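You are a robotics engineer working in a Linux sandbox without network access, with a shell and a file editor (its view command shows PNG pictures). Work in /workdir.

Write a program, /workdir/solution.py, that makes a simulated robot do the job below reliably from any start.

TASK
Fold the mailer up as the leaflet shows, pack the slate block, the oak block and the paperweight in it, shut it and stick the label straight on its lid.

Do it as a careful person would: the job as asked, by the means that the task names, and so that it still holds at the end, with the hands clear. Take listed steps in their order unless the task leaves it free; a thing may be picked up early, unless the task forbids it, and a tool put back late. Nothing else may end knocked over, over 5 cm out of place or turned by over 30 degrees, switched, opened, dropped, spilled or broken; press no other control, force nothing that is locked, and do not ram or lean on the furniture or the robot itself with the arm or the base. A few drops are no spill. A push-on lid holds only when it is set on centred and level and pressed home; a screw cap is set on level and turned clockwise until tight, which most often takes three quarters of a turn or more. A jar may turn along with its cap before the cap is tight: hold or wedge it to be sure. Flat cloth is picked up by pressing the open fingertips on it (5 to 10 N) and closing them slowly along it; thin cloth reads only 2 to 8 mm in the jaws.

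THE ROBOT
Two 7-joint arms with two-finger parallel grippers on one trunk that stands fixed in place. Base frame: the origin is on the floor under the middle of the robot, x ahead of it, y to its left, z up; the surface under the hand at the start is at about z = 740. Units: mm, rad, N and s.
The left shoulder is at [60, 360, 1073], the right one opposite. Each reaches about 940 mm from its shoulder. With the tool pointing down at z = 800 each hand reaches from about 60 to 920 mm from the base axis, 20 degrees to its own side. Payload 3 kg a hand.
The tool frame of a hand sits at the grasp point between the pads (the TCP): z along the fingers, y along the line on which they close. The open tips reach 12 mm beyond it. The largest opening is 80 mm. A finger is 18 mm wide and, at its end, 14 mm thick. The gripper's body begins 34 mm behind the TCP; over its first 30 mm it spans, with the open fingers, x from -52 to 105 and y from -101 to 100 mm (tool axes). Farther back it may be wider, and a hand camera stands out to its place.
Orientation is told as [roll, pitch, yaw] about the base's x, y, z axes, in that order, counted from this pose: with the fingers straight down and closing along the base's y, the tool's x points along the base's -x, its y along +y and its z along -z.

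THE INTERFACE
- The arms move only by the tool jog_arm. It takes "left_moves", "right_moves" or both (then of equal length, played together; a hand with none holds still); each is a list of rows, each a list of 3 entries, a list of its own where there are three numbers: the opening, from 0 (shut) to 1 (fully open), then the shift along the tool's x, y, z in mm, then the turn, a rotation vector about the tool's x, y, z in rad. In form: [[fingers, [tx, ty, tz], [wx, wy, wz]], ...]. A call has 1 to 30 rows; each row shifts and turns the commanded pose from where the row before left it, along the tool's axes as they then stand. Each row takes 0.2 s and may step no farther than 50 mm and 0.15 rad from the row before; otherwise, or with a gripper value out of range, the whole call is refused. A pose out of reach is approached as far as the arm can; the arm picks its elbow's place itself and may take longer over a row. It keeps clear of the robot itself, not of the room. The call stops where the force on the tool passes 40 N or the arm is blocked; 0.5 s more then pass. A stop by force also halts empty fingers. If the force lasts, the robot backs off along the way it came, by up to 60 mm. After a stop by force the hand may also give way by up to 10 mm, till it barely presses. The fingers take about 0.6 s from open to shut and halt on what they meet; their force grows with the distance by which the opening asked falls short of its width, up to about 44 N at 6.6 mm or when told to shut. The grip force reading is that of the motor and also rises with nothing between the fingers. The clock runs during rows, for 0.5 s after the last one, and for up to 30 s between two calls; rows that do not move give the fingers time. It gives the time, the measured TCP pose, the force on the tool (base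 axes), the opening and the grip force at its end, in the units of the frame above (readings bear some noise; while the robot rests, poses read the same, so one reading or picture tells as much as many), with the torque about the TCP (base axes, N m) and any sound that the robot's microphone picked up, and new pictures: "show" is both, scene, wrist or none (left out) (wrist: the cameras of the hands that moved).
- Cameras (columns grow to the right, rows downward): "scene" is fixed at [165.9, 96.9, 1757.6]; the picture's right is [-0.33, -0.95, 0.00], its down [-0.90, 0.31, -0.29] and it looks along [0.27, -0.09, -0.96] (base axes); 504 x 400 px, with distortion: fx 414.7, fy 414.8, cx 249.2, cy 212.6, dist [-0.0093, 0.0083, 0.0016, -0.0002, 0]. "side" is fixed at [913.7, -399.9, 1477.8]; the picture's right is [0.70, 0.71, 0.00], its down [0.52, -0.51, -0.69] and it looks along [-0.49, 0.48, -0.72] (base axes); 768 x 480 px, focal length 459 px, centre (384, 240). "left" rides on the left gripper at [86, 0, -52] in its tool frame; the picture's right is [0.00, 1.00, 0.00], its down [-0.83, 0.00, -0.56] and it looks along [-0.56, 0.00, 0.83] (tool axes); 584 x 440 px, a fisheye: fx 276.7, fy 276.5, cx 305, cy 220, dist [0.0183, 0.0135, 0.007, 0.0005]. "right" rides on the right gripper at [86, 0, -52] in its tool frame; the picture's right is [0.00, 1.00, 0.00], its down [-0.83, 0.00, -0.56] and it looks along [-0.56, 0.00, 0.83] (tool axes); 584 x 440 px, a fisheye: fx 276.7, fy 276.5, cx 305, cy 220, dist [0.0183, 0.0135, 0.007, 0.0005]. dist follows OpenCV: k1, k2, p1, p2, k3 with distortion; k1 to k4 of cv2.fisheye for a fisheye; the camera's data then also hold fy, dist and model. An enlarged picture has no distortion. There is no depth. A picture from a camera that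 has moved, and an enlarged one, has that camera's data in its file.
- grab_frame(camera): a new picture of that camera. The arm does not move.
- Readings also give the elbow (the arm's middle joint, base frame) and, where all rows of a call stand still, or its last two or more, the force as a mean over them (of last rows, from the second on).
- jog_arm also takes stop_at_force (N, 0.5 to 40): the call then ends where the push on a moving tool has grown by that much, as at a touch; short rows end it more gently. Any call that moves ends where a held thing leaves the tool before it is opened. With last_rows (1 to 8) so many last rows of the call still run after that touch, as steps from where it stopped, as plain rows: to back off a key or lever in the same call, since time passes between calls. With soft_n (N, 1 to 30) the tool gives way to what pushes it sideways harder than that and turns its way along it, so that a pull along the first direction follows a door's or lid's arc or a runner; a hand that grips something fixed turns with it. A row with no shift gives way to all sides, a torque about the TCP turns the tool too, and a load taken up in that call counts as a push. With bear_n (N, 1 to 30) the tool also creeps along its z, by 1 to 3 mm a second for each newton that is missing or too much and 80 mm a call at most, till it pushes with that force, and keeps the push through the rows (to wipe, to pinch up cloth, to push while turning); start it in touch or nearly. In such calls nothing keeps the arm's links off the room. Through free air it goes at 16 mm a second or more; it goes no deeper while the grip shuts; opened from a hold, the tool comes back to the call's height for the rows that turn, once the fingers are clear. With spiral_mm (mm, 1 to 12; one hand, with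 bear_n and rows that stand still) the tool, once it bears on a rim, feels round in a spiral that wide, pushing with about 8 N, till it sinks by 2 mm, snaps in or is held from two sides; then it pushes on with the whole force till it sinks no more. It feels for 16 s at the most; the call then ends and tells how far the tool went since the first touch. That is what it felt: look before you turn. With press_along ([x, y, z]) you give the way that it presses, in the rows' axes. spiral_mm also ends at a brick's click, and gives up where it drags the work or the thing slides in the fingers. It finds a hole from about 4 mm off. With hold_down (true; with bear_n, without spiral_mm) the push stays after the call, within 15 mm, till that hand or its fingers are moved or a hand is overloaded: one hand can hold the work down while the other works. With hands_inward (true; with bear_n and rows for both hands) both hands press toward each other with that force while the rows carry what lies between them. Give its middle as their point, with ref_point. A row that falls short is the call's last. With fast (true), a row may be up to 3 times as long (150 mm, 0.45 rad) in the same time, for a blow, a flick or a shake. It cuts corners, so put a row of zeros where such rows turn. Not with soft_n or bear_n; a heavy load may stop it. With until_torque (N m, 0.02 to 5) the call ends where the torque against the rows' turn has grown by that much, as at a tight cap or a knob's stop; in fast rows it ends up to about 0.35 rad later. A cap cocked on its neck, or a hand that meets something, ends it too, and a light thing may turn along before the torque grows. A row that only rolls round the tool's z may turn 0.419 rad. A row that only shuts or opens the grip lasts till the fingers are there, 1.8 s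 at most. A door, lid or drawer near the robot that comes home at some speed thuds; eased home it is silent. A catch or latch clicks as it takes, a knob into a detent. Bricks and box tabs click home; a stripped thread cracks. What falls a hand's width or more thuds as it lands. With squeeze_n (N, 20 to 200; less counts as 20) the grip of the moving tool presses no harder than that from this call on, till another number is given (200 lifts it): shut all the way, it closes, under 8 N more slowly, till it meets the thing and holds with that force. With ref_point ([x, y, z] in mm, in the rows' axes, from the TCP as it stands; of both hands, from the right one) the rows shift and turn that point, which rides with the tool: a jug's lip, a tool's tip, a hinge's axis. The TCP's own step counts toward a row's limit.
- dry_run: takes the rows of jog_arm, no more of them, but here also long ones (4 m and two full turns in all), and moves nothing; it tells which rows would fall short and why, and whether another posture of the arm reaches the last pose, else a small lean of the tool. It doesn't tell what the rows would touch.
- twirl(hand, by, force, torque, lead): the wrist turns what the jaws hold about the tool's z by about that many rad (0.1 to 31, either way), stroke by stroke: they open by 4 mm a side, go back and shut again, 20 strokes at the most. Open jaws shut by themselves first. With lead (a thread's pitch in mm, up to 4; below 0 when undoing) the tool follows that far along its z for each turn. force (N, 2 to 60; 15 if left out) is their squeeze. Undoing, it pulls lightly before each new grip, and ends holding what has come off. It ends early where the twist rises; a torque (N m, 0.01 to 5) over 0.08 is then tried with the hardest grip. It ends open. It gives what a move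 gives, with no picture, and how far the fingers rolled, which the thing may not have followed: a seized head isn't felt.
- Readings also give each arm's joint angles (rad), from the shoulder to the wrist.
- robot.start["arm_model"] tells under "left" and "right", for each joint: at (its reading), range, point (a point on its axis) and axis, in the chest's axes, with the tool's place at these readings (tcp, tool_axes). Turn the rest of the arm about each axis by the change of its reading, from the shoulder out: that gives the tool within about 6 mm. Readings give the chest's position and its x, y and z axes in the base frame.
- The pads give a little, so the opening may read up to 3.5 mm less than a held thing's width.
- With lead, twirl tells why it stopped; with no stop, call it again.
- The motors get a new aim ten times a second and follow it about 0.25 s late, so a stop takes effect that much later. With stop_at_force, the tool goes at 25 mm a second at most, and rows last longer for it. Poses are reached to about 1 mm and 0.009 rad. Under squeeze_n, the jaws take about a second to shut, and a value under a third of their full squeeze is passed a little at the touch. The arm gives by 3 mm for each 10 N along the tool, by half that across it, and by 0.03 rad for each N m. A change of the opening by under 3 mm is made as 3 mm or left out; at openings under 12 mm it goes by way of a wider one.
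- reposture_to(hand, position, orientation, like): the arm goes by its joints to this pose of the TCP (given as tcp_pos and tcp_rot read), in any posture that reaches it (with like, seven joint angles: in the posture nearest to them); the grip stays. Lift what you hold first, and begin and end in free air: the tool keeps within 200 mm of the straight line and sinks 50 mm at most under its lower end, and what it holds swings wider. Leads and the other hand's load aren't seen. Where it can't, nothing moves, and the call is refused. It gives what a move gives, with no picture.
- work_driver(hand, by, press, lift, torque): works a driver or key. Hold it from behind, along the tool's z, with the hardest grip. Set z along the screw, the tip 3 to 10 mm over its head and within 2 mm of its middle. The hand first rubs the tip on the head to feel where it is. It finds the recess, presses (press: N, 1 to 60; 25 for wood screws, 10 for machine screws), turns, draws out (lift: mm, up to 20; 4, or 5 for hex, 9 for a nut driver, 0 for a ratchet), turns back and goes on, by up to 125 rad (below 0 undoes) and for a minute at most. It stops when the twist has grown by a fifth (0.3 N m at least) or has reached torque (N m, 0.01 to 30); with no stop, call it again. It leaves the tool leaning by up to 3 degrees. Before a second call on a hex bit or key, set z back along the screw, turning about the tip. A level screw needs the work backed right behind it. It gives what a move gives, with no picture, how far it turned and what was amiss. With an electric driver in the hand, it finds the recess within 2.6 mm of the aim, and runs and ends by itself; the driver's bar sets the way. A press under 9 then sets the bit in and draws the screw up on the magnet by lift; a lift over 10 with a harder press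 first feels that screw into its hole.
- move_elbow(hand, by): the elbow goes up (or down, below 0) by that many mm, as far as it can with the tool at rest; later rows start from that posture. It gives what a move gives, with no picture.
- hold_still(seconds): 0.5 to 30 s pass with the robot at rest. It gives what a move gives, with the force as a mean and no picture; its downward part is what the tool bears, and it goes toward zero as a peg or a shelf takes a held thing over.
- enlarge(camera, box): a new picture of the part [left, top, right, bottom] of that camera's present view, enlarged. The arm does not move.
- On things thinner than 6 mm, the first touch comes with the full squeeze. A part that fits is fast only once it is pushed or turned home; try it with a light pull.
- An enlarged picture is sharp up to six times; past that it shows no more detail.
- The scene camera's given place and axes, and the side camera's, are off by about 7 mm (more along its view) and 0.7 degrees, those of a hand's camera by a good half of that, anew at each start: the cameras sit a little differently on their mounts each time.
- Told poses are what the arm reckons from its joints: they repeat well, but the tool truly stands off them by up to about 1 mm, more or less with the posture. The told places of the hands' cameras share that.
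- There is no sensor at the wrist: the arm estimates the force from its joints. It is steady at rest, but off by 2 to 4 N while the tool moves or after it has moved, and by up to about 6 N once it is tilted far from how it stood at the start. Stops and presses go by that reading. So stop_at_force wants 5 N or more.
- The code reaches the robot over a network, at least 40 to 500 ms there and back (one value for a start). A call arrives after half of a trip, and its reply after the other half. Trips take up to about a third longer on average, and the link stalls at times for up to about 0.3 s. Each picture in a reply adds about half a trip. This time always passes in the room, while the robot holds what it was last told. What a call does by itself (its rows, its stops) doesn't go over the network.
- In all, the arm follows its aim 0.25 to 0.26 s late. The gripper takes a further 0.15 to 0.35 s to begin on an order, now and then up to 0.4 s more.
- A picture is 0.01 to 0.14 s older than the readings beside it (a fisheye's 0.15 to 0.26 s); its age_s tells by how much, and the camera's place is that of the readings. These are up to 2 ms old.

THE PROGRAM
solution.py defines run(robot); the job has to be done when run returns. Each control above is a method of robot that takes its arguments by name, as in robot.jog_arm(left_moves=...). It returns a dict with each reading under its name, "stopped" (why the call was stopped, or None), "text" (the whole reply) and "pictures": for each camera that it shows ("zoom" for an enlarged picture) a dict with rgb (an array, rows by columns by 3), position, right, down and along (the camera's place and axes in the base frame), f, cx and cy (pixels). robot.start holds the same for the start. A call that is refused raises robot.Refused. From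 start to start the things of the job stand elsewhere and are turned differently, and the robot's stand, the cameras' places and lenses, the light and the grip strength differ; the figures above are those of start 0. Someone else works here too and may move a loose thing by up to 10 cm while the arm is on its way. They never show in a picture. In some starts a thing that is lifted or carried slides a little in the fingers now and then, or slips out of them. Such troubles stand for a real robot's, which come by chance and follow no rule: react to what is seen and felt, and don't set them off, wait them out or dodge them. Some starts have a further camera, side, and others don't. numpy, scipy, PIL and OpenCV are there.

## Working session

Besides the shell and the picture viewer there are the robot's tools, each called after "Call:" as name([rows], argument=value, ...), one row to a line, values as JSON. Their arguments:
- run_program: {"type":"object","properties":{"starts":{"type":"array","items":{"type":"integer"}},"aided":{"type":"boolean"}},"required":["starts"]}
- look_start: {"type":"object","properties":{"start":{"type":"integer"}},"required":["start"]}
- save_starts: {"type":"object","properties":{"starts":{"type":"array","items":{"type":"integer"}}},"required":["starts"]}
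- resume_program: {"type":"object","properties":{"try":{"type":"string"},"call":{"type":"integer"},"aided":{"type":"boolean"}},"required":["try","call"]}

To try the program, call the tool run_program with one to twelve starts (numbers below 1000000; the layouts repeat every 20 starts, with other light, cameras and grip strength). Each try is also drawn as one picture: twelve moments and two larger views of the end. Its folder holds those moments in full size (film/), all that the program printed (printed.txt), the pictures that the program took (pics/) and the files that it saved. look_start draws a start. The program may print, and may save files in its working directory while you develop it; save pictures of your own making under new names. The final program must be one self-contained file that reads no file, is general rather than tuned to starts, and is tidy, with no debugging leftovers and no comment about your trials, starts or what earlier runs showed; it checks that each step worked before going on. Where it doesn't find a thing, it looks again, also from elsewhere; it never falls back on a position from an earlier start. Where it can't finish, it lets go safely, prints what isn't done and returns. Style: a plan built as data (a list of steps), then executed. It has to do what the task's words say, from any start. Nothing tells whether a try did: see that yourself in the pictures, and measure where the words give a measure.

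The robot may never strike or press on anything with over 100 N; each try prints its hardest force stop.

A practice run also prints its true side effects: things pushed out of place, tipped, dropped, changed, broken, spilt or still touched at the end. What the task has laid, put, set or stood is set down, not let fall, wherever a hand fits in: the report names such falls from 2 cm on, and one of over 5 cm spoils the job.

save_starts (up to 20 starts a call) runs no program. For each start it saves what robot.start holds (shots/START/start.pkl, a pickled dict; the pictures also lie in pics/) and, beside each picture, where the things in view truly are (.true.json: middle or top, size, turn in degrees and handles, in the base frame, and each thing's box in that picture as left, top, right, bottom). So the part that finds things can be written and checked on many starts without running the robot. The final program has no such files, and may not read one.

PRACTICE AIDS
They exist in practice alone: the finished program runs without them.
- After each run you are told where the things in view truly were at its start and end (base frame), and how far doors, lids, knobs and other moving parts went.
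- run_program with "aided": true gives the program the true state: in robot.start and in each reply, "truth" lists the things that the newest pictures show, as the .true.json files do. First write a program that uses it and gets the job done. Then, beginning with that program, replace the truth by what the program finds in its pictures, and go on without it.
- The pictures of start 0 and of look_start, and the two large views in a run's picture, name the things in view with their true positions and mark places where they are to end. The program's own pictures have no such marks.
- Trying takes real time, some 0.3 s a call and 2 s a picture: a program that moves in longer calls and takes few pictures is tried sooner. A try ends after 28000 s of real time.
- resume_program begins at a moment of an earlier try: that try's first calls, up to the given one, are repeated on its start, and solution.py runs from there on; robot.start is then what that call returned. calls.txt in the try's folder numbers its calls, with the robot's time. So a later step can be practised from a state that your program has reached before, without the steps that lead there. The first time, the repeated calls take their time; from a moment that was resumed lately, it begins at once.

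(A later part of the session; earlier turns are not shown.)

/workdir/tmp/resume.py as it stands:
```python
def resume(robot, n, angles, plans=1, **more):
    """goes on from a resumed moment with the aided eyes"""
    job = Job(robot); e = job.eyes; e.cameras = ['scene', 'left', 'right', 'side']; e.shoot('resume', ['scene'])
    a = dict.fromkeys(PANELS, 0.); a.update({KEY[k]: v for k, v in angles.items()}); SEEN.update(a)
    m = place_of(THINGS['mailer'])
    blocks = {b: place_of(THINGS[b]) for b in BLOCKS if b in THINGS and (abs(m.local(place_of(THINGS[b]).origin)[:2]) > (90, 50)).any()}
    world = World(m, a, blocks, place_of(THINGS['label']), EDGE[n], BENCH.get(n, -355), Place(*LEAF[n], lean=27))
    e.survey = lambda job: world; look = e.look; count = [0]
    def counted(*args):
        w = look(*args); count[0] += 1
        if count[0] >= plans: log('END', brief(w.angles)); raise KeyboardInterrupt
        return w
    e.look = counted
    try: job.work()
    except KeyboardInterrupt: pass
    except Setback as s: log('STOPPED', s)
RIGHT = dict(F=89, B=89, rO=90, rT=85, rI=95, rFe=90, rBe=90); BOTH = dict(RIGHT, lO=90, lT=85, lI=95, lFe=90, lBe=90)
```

```bash
cd /workdir && wc -l src/*.py tmp/aided.py tmp/dev3.py tmp/resume.py && cat src/10_geo.py src/15_model.py
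```

```text
  249 src/10_geo.py
  121 src/15_model.py
  145 src/20_steps.py
   71 src/25_arms.py
   72 src/30_vision.py
  326 src/40_folds.py
  108 src/45_pack.py
  230 src/50_plan.py
  139 src/60_job.py
   30 tmp/aided.py
   68 tmp/dev3.py
   17 tmp/resume.py
 1576 total
from collections import Counter, namedtuple
from dataclasses import dataclass, replace
from functools import partial
from itertools import product

import cv2
import numpy as np
from scipy.optimize import least_squares
from scipy.spatial import cKDTree
from scipy.spatial.transform import Rotation

X, Y, Z = np.eye(3)
HANDS = ('left', 'right')
TABLE = 740.
FULL = 80.                      # the jaws' largest opening
DOWN = np.diag([-1., 1., -1.])  # the tool's axes at zero roll, pitch and yaw


class Setback(Exception):
    """A step did not do what it was meant to do."""


# ================================================================ geometry
# Lengths are in mm and angles in degrees. A pose is (position, tool axes, opening of the jaws).

def vec(*v):
    return np.array(v, float)


def unit(v):
    return np.asarray(v, float) / np.linalg.norm(v)


def cross_matrix(v):
    return np.array([[0, -v[2], v[1]], [v[2], 0, -v[0]], [-v[1], v[0], 0]])


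def rot(axis, degrees):
    K, angle = cross_matrix(unit(axis)), np.radians(degrees)
    return np.eye(3) + np.sin(angle) * K + (1 - np.cos(angle)) * K @ K


def wrapped(angle, period=360):
    return (angle + period / 2) % period - period / 2


def level_grid(xs, ys, z):
    return np.stack(np.broadcast_arrays(xs[:, None], ys[None], np.float64(TABLE + z)), -1)


def attitude(camera, lean=0., towards=0.):
    """Tool axes of a hand that points down with its camera at the bearing `camera`, and then has
    its wrist leant by `lean` towards the bearing `towards` (counted from x to y)."""
    return rot(rot(Z, towards) @ Y, lean) @ rot(Z, camera + 180) @ DOWN


def shifted(pose, x=0., y=0., z=0.):
    return pose[0] + vec(x, y, z), pose[1], pose[2]


def backed(pose, distance):
    return pose[0] - distance * pose[1][:, 2], pose[1], pose[2]


def opened(pose, opening):
    return pose[0], pose[1], opening


def mirrored(pose):
    return pose[0] * (-1, 1, 1), np.diag([-1, 1, 1]) @ pose[1] @ np.diag([1, -1, 1]), pose[2]


class Place:
    """Where a thing stands on the table. With side = -1, poses in its frame are mirrored in x."""

    def __init__(self, x, y, yaw, side=1, lean=0):
        self.x, self.y, self.yaw, self.side = x, y, yaw, side
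        self.origin, self.axes = vec(x, y, TABLE), rot(Z, yaw) @ rot(X, -lean) * (side, 1, 1)

    def seen_from(self, side):
        return Place(self.x, self.y, self.yaw, side)

    def points(self, local):
        return self.origin + np.asarray(local) @ self.axes.T

    def local(self, points):
        return (np.asarray(points) - self.origin) @ self.axes

    def pose(self, local):
        return self.points(local[0]), self.axes @ local[1] * (1, self.side, 1), local[2]

    def local_pose(self, pose):
        return self.local(pose[0]), self.axes.T @ pose[1] * (1, self.side, 1), pose[2]

    def towards(self, other, share):
        return Place(self.x + share * (other.x - self.x), self.y + share * (other.y - self.y),
                     self.yaw + share * self.turn_to(other), self.side)

    def distance(self, other):
        return np.hypot(other.x - self.x, other.y - self.y)

    def turn_to(self, other, period=360):
        return wrapped(other.yaw - self.yaw, period)


BASE = Place(0, 0, 0)


# ---------------------------------------------------------------- the fingers

def finger_towards(R, direction):
    return 1 if R[:, 1] @ direction > 0 else -1


def support(R, points, push):
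    """How far ahead, along `push`, the foremost of these points of the tool lies."""
    return (np.array(points, float) @ R.T @ push).max() * push


def tip_at(point, push, R, opening=0., finger=0):
    """The pose whose fingertip (+1 or -1; 0 for both) pushes on a face at `point`."""
    ys = (finger * opening / 2, finger * (opening / 2 + 14)) if finger else (-opening / 2 - 14, opening / 2 + 14)
    corners = np.array([(x, y, 12.) for x in (-8.7, 8.7) for y in ys])
    middle = corners.mean(0)
    return point - support(R, corners - middle, push) - R @ middle, R, opening


# ---------------------------------------------------------------- the mailer
# Its frame: x along the long walls, y towards the lid, z up from the table.

BOARD = 3.
FRONT_EDGE, LID_EDGE, TUCK_EDGE, FLAP_EDGE = -118.3, 218., 280., 232.5


def make_panels():
    """name: (parent, a point on the crease, the crease's axis, the outline on the flat blank)"""
    def whole(*half):
        return list(half) + [(-x, y) for x, y in half[::-1]]

    panels = {
        'floor': (None, (0, 0), X, whole((93.3, -51.5), (93.3, 51.5))),
        'front': ('floor', (0, -51.5), -X, whole((90, -51.5), (90, -118.3), (11, -118.3), (9, -112.5), (4, -108.3))),
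        'back': ('floor', (0, 51.5), X, whole((90, 51.5), (90, 118.3))),
        'lid': ('back', (0, 118.3), X, whole((82, 118.3), (82, 218))),
        'tuck': ('lid', (0, 218), X, whole((77.5, 218), (77.5, 260), (74, 270), (62, 279), (53, 280))),
    }
    ear = [(90, 54.7), (132.5, 54.7), (137.5, 59.5), (137.5, 100), (112, 115), (90, 115.5)]
    wing = [(82, 121), (96, 126), (108, 132), (119, 141), (130, 153), (140, 165.5), (140, 192), (82, 213)]
    for s in (1, -1):
        for name, parent, crease, outline in (
                ('front ear', 'front', 90, [(x, -y) for x, y in ear]),
                ('back ear', 'back', 90, ear),
                ('outer', 'floor', 93.3, [(93.3, -53), (160.3, -53), (160.3, 53), (93.3, 53)]),
                ('rim', ('outer', s), 160.3, [(160.3, -50), (167.1, -50), (167.1, 50), (160.3, 50)]),
                ('inner', ('rim', s), 167.1, [(167.1, -48.5), (232.5, -45.3), (232.5, 45.3), (167.1, 48.5)]),
                ('wing', 'lid', 82, wing)):
            panels[name, s] = (parent, (s * crease, 0), -s * Y, [(s * x, y) for x, y in outline])
    return panels


PANELS = make_panels()


def panel_frame(name, angles):
    """(R, t) that takes points of the flat blank on this panel to where they are once folded."""
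    parent, point, axis, _ = PANELS[name]
    if parent is None:
        return np.eye(3), np.zeros(3)
    R, t = panel_frame(parent, angles)
    if not angles.get(name):
        return R, t
    turn, pivot = rot(axis, angles[name]), vec(*point, BOARD / 2)
    return R @ turn, t + R @ (pivot - turn @ pivot)


def on_panel(name, angles, x, y, z=0.):
    R, t = panel_frame(name, angles)
    return t + R @ vec(x, y, z)


def panel_normal(name, angles):
    return panel_frame(name, angles)[0][:, 2]


def along_outline(outline, spacing):
    corners = np.array(outline, float)
    return np.vstack([np.linspace(a, b, 1 + int(np.linalg.norm(b - a) / spacing), endpoint=False)
                      for a, b in zip(corners, np.roll(corners, -1, 0))])


def mailer_points(angles):
    """A coarse cloud of points on the mailer, in its own frame."""
    clouds = []
    for name, (_, _, _, outline) in PANELS.items():
        R, t = panel_frame(name, angles)
        flat = along_outline(outline, 35)
        flat = np.vstack([flat, (flat[::2] + flat.mean(0)) / 2])
        clouds.append(np.c_[flat, np.full(len(flat), BOARD / 2)] @ R.T + t)
    return np.vstack(clouds)


def mirrored_angles(angles, side):
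    return {(name[0], name[1] * side) if isinstance(name, tuple) else name: angle for name, angle in angles.items()}


# ---------------------------------------------------------------- the other things

BLOCKS = {'slate block': (70, 34, 16), 'oak block': (56, 44, 16), 'paperweight': (52, 40, 18)}
LABEL_WIDTH, LABEL_LENGTH, FEEDER_TOP = 60., 85., 75.
TABLE_WIDTH, LEAFLET_LEAN = 895., 27.


def rectangle(length, width):
    return np.array([(1, 1), (-1, 1), (-1, -1), (1, -1)]) * (length / 2, width / 2)


def block_box(name, place):
    length, width, height = BLOCKS[name]
    return place, (-length / 2, -width / 2, 0), (length / 2, width / 2, height)


@dataclass
class World:
    """What is known of the table and of the things on it."""
    mailer: Place
    angles: dict        # how far each panel is folded
    blocks: dict        # the places of those that are not yet packed
    feeder: Place       # of the label on it, whose free end points along -y
    edge: float         # x of the table's near edge
    bench: float        # y of the edge of the bench on the right
    leaflet: Place      # of the middle of its foot, in the plane of the leaning sheet
    labelled: bool = False

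    def folded(self, angles):
        return replace(self, angles={**self.angles, **angles})

    def locked(self, end):
        return self.angles['outer', end] > 75 and self.angles['rim', end] + self.angles['inner', end] > 165

    def fixtures(self):
        """Boxes round the wall, the bench and what stands on it, the leaflet and the feeder."""
        far = 2000
        return [(BASE, (-far, self.bench + TABLE_WIDTH, -far), (far, far, far)),
                (BASE, (self.edge - 20, -far, -far), (far, self.bench, 125)),
                (BASE, (self.edge + 380, -far, 0), (far, self.bench - 20, 240)),
                (self.leaflet, (-235, -12, 0), (235, 200, 315)),
                (self.feeder, (-60, -18, 0), (60, 100, FEEDER_TOP))]


# ================================================================ a model of the arms and the room

class Linkage:
    """Kinematics of one arm, for many postures (rows of joint angles) at a time."""

    # Balls that cover the hand, in the tool's frame: x, y, z and radius.
    HAND = np.array([(0, 0, z, 46) for z in (-245, -210, -175, -140)]
                    + [(0, y, -62, 28) for y in np.linspace(-75, 75, 7)]
                    + [(93, 0, -60, 20), (74, 0, -73, 14), (54, 0, -87, 14), (-32, 0, -62, 22)]
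                    + [(0, y, z, 14) for y in (-47, 47) for z in (-2, -22)], float)
    SHOULDERS = np.array([(0, y, -88, 34) for y in (-72, -40, 40, 72)], float)

    def __init__(self, start, hand):
        model, chest = start['arm_model'][hand], vec(*start['chest position'])
        self.at, self.range = np.array(model['at']), np.array(model['range'])
        self.points = np.array(model['point']) + chest
        self.axes = np.array([unit(axis) for axis in model['axis']])
        self.crosses = [cross_matrix(axis) for axis in self.axes]
        self.tcp, self.tool = np.array(model['tcp']) + chest, np.array(model['tool_axes']).T
        self.handedness = 1 if hand == 'right' else -1
        self.rest = vec(0, -.3, 0, 2.55, 0, .87, 0)
        self.seeds = np.random.default_rng(0).uniform([-2, -1.2, -2.4, 1.2, -2, 0, -3], [2, 1.2, 2.4, 2.8, 2, 2.4, 1.5], (70, 7))

    def forward(self, q):
        R, t = np.tile(np.eye(3), (len(q), 1, 1)), np.zeros((len(q), 3))
        points, axes = np.empty((2, len(q), 7, 3))
        sines, cosines = np.sin(q - self.at)[:, :, None, None], np.cos(q - self.at)[:, :, None, None]
        for i, K in enumerate(self.crosses):
            points[:, i], axes[:, i] = R @ self.points[i] + t, R @ self.axes[i]
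            R = R @ (np.eye(3) + sines[:, i] * K + (1 - cosines[:, i]) * (K @ K))
            t = points[:, i] - R @ self.points[i]
        return R @ self.tcp + t, R @ self.tool, points, axes

    @staticmethod
    def jacobian(tcp, points, axes):
        return np.concatenate([np.cross(axes, tcp[:, None] - points) / 300, axes], 2)

    def agility(self, q):
        """How far the postures are from singular ones, near which the arm may swing unforeseeably."""
        tcp, _, points, axes = self.forward(q)
        J = self.jacobian(tcp, points, axes)
        return np.sqrt(abs(np.linalg.eigvalsh(J.transpose(0, 2, 1) @ J)[:, 0]))

    def follow(self, q, p, R, rounds=2):
        """The postures after the least change that takes the tool to a pose, and how far they miss it."""
        for _ in range(rounds):
            tcp, tool, points, axes = self.forward(q)
            error = np.c_[(p - tcp) / 300, Rotation.from_matrix(R @ tool.transpose(0, 2, 1)).as_rotvec()]
            J = self.jacobian(tcp, points, axes)
            change = (J @ np.linalg.solve(J.transpose(0, 2, 1) @ J + 1e-3 * np.eye(6), error[:, :, None]))[:, :, 0]
            q = q + change / np.maximum(1, abs(change).max(1, keepdims=True) / .5)
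        return q, 300 * np.linalg.norm(error, axis=1)

    def postures(self, p, R, known):
        """Postures of many kinds that reach a pose, the one next to `known` first."""
        q = np.vstack([known, self.rest, self.seeds])
        for _ in range(18):
            q, miss = self.follow(np.clip(q, *self.range.T), p, R, 1)
        found = []
        for candidate in q[(miss < 2) & (self.slack(q) > .05)]:
            if all(abs(candidate - other).max() > .25 for other in found):
                found.append(candidate)
        return np.array(found).reshape(-1, 7)

    def slack(self, q):
        """How far the joints are from their ends, and the elbow from being straight (rad)."""
        return np.minimum(np.minimum(q - self.range[:, 0], self.range[:, 1] - q).min(-1), q[..., 3] - .55)

    def balls(self, q):
        """Balls (x, y, z, radius) that cover the arm: 7 on its pillar and upper arm, 17 on the forearm, then the hand."""
        tcp, tool, points, axes = self.forward(q)
        shoulder, elbow, wrist, hub = points[:, 1], points[:, 3], points[:, 4], self.handedness * axes[:, 5]
        back = axes[:, 4] * np.sign((axes[:, 4] * (elbow - wrist)).sum(1, keepdims=True))
        rods = [(shoulder - 280 * Z, shoulder, 75, 4), (.7 * shoulder + .3 * points[:, 2], points[:, 2], 62, 3),
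                (elbow - 55 * axes[:, 3], elbow + 55 * axes[:, 3], 58, 3), (wrist + 210 * back, elbow, 60, 4),
                (wrist + 90 * hub + 30 * back, wrist + 50 * hub + 200 * back, 36, 5),
                (wrist, wrist + 80 * hub, 52, 3), (wrist, tcp - 207 * tool[:, :, 2], 48, 2)]
        centres = [np.linspace(a, b, count, axis=1) for a, b, _, count in rods]
        centres.append(tcp[:, None] + self.HAND[:, :3] @ tool.transpose(0, 2, 1))
        radii = np.r_[np.repeat([rod[2] for rod in rods], [rod[3] for rod in rods]), self.HAND[:, 3]]
        return np.dstack([np.concatenate(centres, 1), np.broadcast_to(radii, (len(q), len(radii)))])


UPPER_ARM, FOREARM, ARM, HAND = slice(0, 7), slice(7, 24), slice(0, 24), slice(24, None)


def as_balls(points):
    return np.c_[points, np.zeros(len(points))]


def gap(a, b):
    """The least gap between two sets of balls, for each posture."""
    a, b = (np.float32(balls - (500, 0, 900, 0)) for balls in (a, b))
    p, q = a[..., :3], np.swapaxes(b[..., :3], -1, -2)
    squares = (p * p).sum(-1, keepdims=True) + (q * q).sum(-2, keepdims=True) - 2 * p @ q
    return (np.sqrt(abs(squares)) - a[..., :, None, 3] - b[..., None, :, 3]).min((-1, -2))


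def gap_between_arms(a, b):
    """How near the hands come to each other is settled by the poses, so it is left out."""
    return np.minimum(gap(a[..., ARM, :], b), gap(a[..., HAND, :], b[..., ARM, :]))


def clearance(balls, boxes):
    """The least gap between balls and upright boxes (place, lower corner, upper corner)."""
    least = np.full(balls.shape[:-2], 999.)
    for place, lower, upper in boxes:
        local = place.local(balls[..., :3])
        beyond = np.maximum(np.subtract(lower, local), local - upper)
        outside = np.linalg.norm(np.maximum(beyond, 0), axis=-1) + np.minimum(beyond.max(-1), 0)
        least = np.minimum(least, (outside - balls[..., 3]).min(-1))
    return least


def cloud_clearance(balls, cloud):
    gaps = np.full(balls.shape[:-1], 999.)
    near = np.linalg.norm(np.maximum(np.maximum(cloud.mins - balls[..., :3], balls[..., :3] - cloud.maxes), 0), axis=-1) < 130
    gaps[near] = cloud.query(balls[near][:, :3])[0] - balls[near][:, 3]
    return gaps.min(-1)
```

```bash
cd /workdir && cat src/20_steps.py src/25_arms.py
```

```text
# ================================================================ the steps that plans are made of

Within = namedtuple('Within', 'place')              # the poses of the next steps are in this frame
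Aloof = namedtuple('Aloof', 'place')                # the same, for steps in which the hands keep off the mailer
Reach = namedtuple('Reach', 'hand pose height')     # up to that height, across in a chosen posture, and down
Move = namedtuple('Move', 'paths speed options')    # {hand: poses} in step, at `speed` mm a row
Touch = namedtuple('Touch', 'hand pose')            # feels for the height of what lies under the pose
Press = namedtuple('Press', 'hand force')           # after a Touch, pushes with this force vector
Wait = namedtuple('Wait', 'seconds')
Call = namedtuple('Call', 'function')               # function(job) senses, corrects or raises Setback
PutBack = namedtuple('PutBack', 'hand steps')       # from here on, how this hand sets its load down after a setback


def move(hand, poses, speed, **options):
    return Move({hand: poses if isinstance(poses, list) else [poses]}, speed, options)


def raised_to(pose, height):
    return vec(*pose[0][:2], max(pose[0][2], TABLE + height)), pose[1], pose[2]


def in_step(now, paths, length, angle):
    """Cuts the paths of one hand or both into rows: a list of {hand: pose}."""
    rows, now = [], {hand: now[hand] for hand in paths}
    for i in range(max(map(len, paths.values()))):
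        goals = {hand: path[min(i, len(path) - 1)] for hand, path in paths.items()}
        twists = {hand: Rotation.from_matrix(now[hand][1].T @ goal[1]).as_rotvec() for hand, goal in goals.items()}
        count = max(max(np.linalg.norm(goals[hand][0] - now[hand][0]) / length, np.linalg.norm(twists[hand]) / angle)
                    for hand in goals)
        count = max(1, int(np.ceil(count - 1e-6)))
        for share in np.arange(1, count + 1) / count:
            rows.append({hand: (now[hand][0] + share * (goal[0] - now[hand][0]),
                                now[hand][1] @ Rotation.from_rotvec(share * twists[hand]).as_matrix(), goal[2])
                         for hand, goal in goals.items()})
        now = goals
    return rows


class Rehearsal:
    """Plays steps on the model of the arms. Chooses the posture in which each Reach arrives, and
    tells the least margin (mm) that is then kept to the room, the other arm and the joints' ends."""

    ENOUGH = 45.

    def __init__(self, steps, aims):
        self.frames, self.legs = [dict(aims)], [[hand, None, 0] for hand in HANDS]
        self.aloof, place, now = set(), Within(BASE), dict(aims)
        for index, step in enumerate(steps):
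            first = len(self.frames)
            if isinstance(step, (Within, Aloof)):
                place = step
            elif isinstance(step, Move):
                self.play(now, {hand: [place.place.pose(pose) for pose in path] for hand, path in step.paths.items()})
            elif isinstance(step, Touch):
                self.play(now, {step.hand: [place.place.pose(step.pose)]})
            elif isinstance(step, Reach):
                goal = place.place.pose(step.pose)
                self.play(now, {step.hand: [raised_to(now[step.hand], step.height)]})
                self.frames.append(dict(now))
                now[step.hand], first = raised_to(goal, step.height), len(self.frames)
                self.legs.append([step.hand, index, first])
                self.frames.append(dict(now))
                self.play(now, {step.hand: [goal]})
            if isinstance(place, Aloof):
                self.aloof |= {id(pose) for frame in self.frames[first:] for pose in frame.values()}
        self.frames.append(dict(now))

    def play(self, now, paths):
        for row in in_step(now, paths, 50, .2):
            now.update(row)
            last = self.frames[-1]
            if any(np.linalg.norm(now[h][0] - last[h][0]) > 22 or abs(now[h][1] - last[h][1]).max() > .1 for h in row):
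                self.frames.append(dict(now))

    def hand_balls(self):
        """Balls that cover all the room which the hands take up on their way, and which of them are to keep off the mailer."""
        poses = {id(pose): pose for hand, index, first in self.legs if index is not None for pose in self.poses_of(hand, first)}
        swept = []
        for p, R, opening in poses.values():
            balls = np.vstack([Linkage.SHOULDERS, Linkage.HAND])
            balls[-4:, 1] *= (opening / 2 + 7) / 47
            swept.append(np.c_[p + balls[:, :3] @ R.T, balls[:, 3]])
        return np.vstack(swept), np.repeat([key in self.aloof for key in poses], len(swept[0]))

    def poses_of(self, hand, first):
        end = min([start for h, _, start in self.legs if h == hand and start > first] + [len(self.frames)])
        return [frame[hand] for frame in self.frames[first:end]]

    @staticmethod
    def own_margin(linkage, q, boxes, cloud, with_hand=False):
        balls = linkage.balls(q.reshape(-1, 7)).reshape(*q.shape[:-1], -1, 4)
        outer = balls[..., FOREARM.start:, :] if with_hand else balls[..., FOREARM, :]
        margins = [200 * linkage.slack(q), clearance(outer, boxes), cloud_clearance(outer, cloud),
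                   (outer[..., 2] - outer[..., 3]).min(-1) - TABLE,
                   gap(balls[..., UPPER_ARM, :], balls[..., FOREARM.stop - 5:, :]) - 20]
        return np.min(margins, (0, 1)), balls

    def try_leg(self, linkage, starts, poses, boxes, cloud):
        """The best few of these postures: their margins, and their joints and balls at each pose."""
        q, track, strain, last = starts, [], np.zeros(len(starts)), None
        for pose in poses:
            if pose is not last:
                after, miss = linkage.follow(q, *pose[:2])
                strain = np.maximum(strain, np.maximum(abs(after - q).max(1) / .7, miss / 25))
                q, last = after, pose
                track.append(q)
        margins, balls = self.own_margin(linkage, np.array(track), boxes, cloud)
        agility = linkage.agility(np.vstack(track)).reshape(len(track), -1).min(0)
        margins = np.min([margins, 80 * (1 - strain), 300 * (agility - .07)], 0)
        times = np.cumsum([a is not b for a, b in zip(poses, [None] + poses)]) - 1
        best = np.argsort(abs(starts - linkage.rest)[:, :6].sum(1) - np.minimum(margins, self.ENOUGH))[:12]
        return margins[best], np.array(track)[times][:, best], balls[times][:, best]

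    def choose(self, linkages, joints, boxes, cloud, at_least=-np.inf):
        """Returns the margin, and the posture for each Reach by its place in the list of steps."""
        options, balls = [], {hand: np.zeros((len(self.frames), HAND.start + len(Linkage.HAND), 4)) for hand in HANDS}
        for hand, index, first in self.legs:
            poses, linkage = self.poses_of(hand, first), linkages[hand]
            starts = joints[hand][None] if index is None else linkage.postures(*poses[0][:2], joints[hand])
            if not len(starts):
                return -999., None
            options.append(self.try_leg(linkage, starts, poses, boxes, cloud))
            if index is not None and options[-1][0].max() < at_least:
                return options[-1][0].max(), None
            balls[hand][first:first + len(poses)] = options[-1][2][:, 0]
        for _ in range(2):
            least, postures, now = np.inf, {}, dict(joints)
            for (hand, index, first), (margins, track, swept) in zip(self.legs, options):
                other = balls[HANDS[hand == 'left']][first:first + len(track), None]
                margins, effort = np.minimum(margins, gap_between_arms(swept, other).min(0) - 15), 0
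                if index is not None:
                    way = np.linspace(now[hand], track[0], 7)
                    free, passing = self.own_margin(linkages[hand], way[1:-1], boxes, cloud, with_hand=True)
                    tcps = linkages[hand].forward(way.reshape(-1, 7))[0].reshape(7, -1, 3)
                    astray = np.linalg.norm(tcps - np.linspace(tcps[0], tcps[-1], 7), axis=2).max(0)
                    margins = np.min([margins, free, gap(passing, other[:1]).min(0) - 15, 220 - astray], 0)
                    effort = abs(track[0] - now[hand]).sum(1) + abs(track[0] - linkages[hand].rest)[:, :6].sum(1)
                best = np.argmax(np.minimum(margins, self.ENOUGH) - effort)
                postures[index], now[hand] = track[0, best], track[-1, best]
                balls[hand][first:first + len(track)] = swept[:, best]
                if index is not None or len(track) > 1 and abs(track[-1] - track[0]).max() > .3:
                    least = min(least, margins[best])
        return least, postures


# ================================================================ moving the arms

class Arms:
    """Moves the hands through poses given in the base frame, and keeps the latest readings."""

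    def __init__(self, robot):
        self.robot, self.last = robot, robot.start
        self.aim = {hand: (*self.pose(hand), FULL if self.width(hand) > 78 else self.width(hand)) for hand in HANDS}
        self.heard = ''

    def pose(self, hand):
        return vec(*self.last[hand + '_tcp_pos']), Rotation.from_euler('xyz', self.last[hand + '_tcp_rot']).as_matrix() @ DOWN

    def push(self, hand):
        return -vec(*self.last[hand + '_wrist_force'])

    def width(self, hand):
        return self.last[hand + '_gripper_width']

    def holds(self, hand):
        return self.aim[hand][2] == 0 and self.width(hand) > .8

    def joints(self):
        return {hand: vec(*self.last[hand + '_joint angles']) for hand in HANDS}

    def call(self, name, **arguments):
        try:
            self.last = {**self.last, **getattr(self.robot, name)(**arguments)}
        except self.robot.Refused as refusal:
            raise Setback(f'{name} was refused: {refusal}')
        self.heard += ' '.join(line for line in self.last['text'].split('\n') if 'heard' in line)

    def take_pose_as_aim(self, *hands):
        for hand in hands:
            self.aim[hand] = (*self.pose(hand), self.aim[hand][2])

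    def go(self, paths, speed=45., turn=.145, **options):
        """Plays the paths. Returns whether a touch that was asked for ended them."""
        rows = in_step(self.aim, paths, speed, turn)
        while rows:
            moves = {hand + '_moves': [] for hand in paths}
            for row in rows[:30]:
                for hand, (p, R, opening) in row.items():
                    start, axes, _ = self.aim[hand]
                    moves[hand + '_moves'].append([float(np.clip(opening / FULL, 0, 1)), (axes.T @ (p - start)).tolist(),
                                                   Rotation.from_matrix(axes.T @ R).as_rotvec().tolist()])
                self.aim.update(row)
            self.call('jog_arm', **moves, **options)
            stop = self.last['stopped']
            if stop or 'out of reach' in self.last['text']:
                self.take_pose_as_aim(*paths)
                if stop and 'as much as was asked' in stop:
                    return True
                if not stop or 'left the tool' not in stop:
                    raise Setback(stop or 'a pose was out of reach')
                if not all(path[-1][2] == 0 for path in paths.values()):
                    return self.go({hand: path[-1:] for hand, path in paths.items()}, speed, turn, **options)
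                raise Setback('the jaws lost what they held')
            rows = rows[30:]
        return False

    def swing(self, hand, pose, posture):
        """Goes by the joints to a pose in free air."""
        angles = Rotation.from_matrix(pose[1] @ DOWN).as_euler('xyz')
        self.call('reposture_to', hand=hand, position=pose[0].tolist(), orientation=angles.tolist(), like=posture.tolist())
        if self.last['stopped'] or np.linalg.norm(self.pose(hand)[0] - pose[0]) > 5:
            self.take_pose_as_aim(hand)
            raise Setback(self.last['stopped'] or 'a pose was not reached')
        self.aim[hand] = (*pose[:2], self.aim[hand][2])
```

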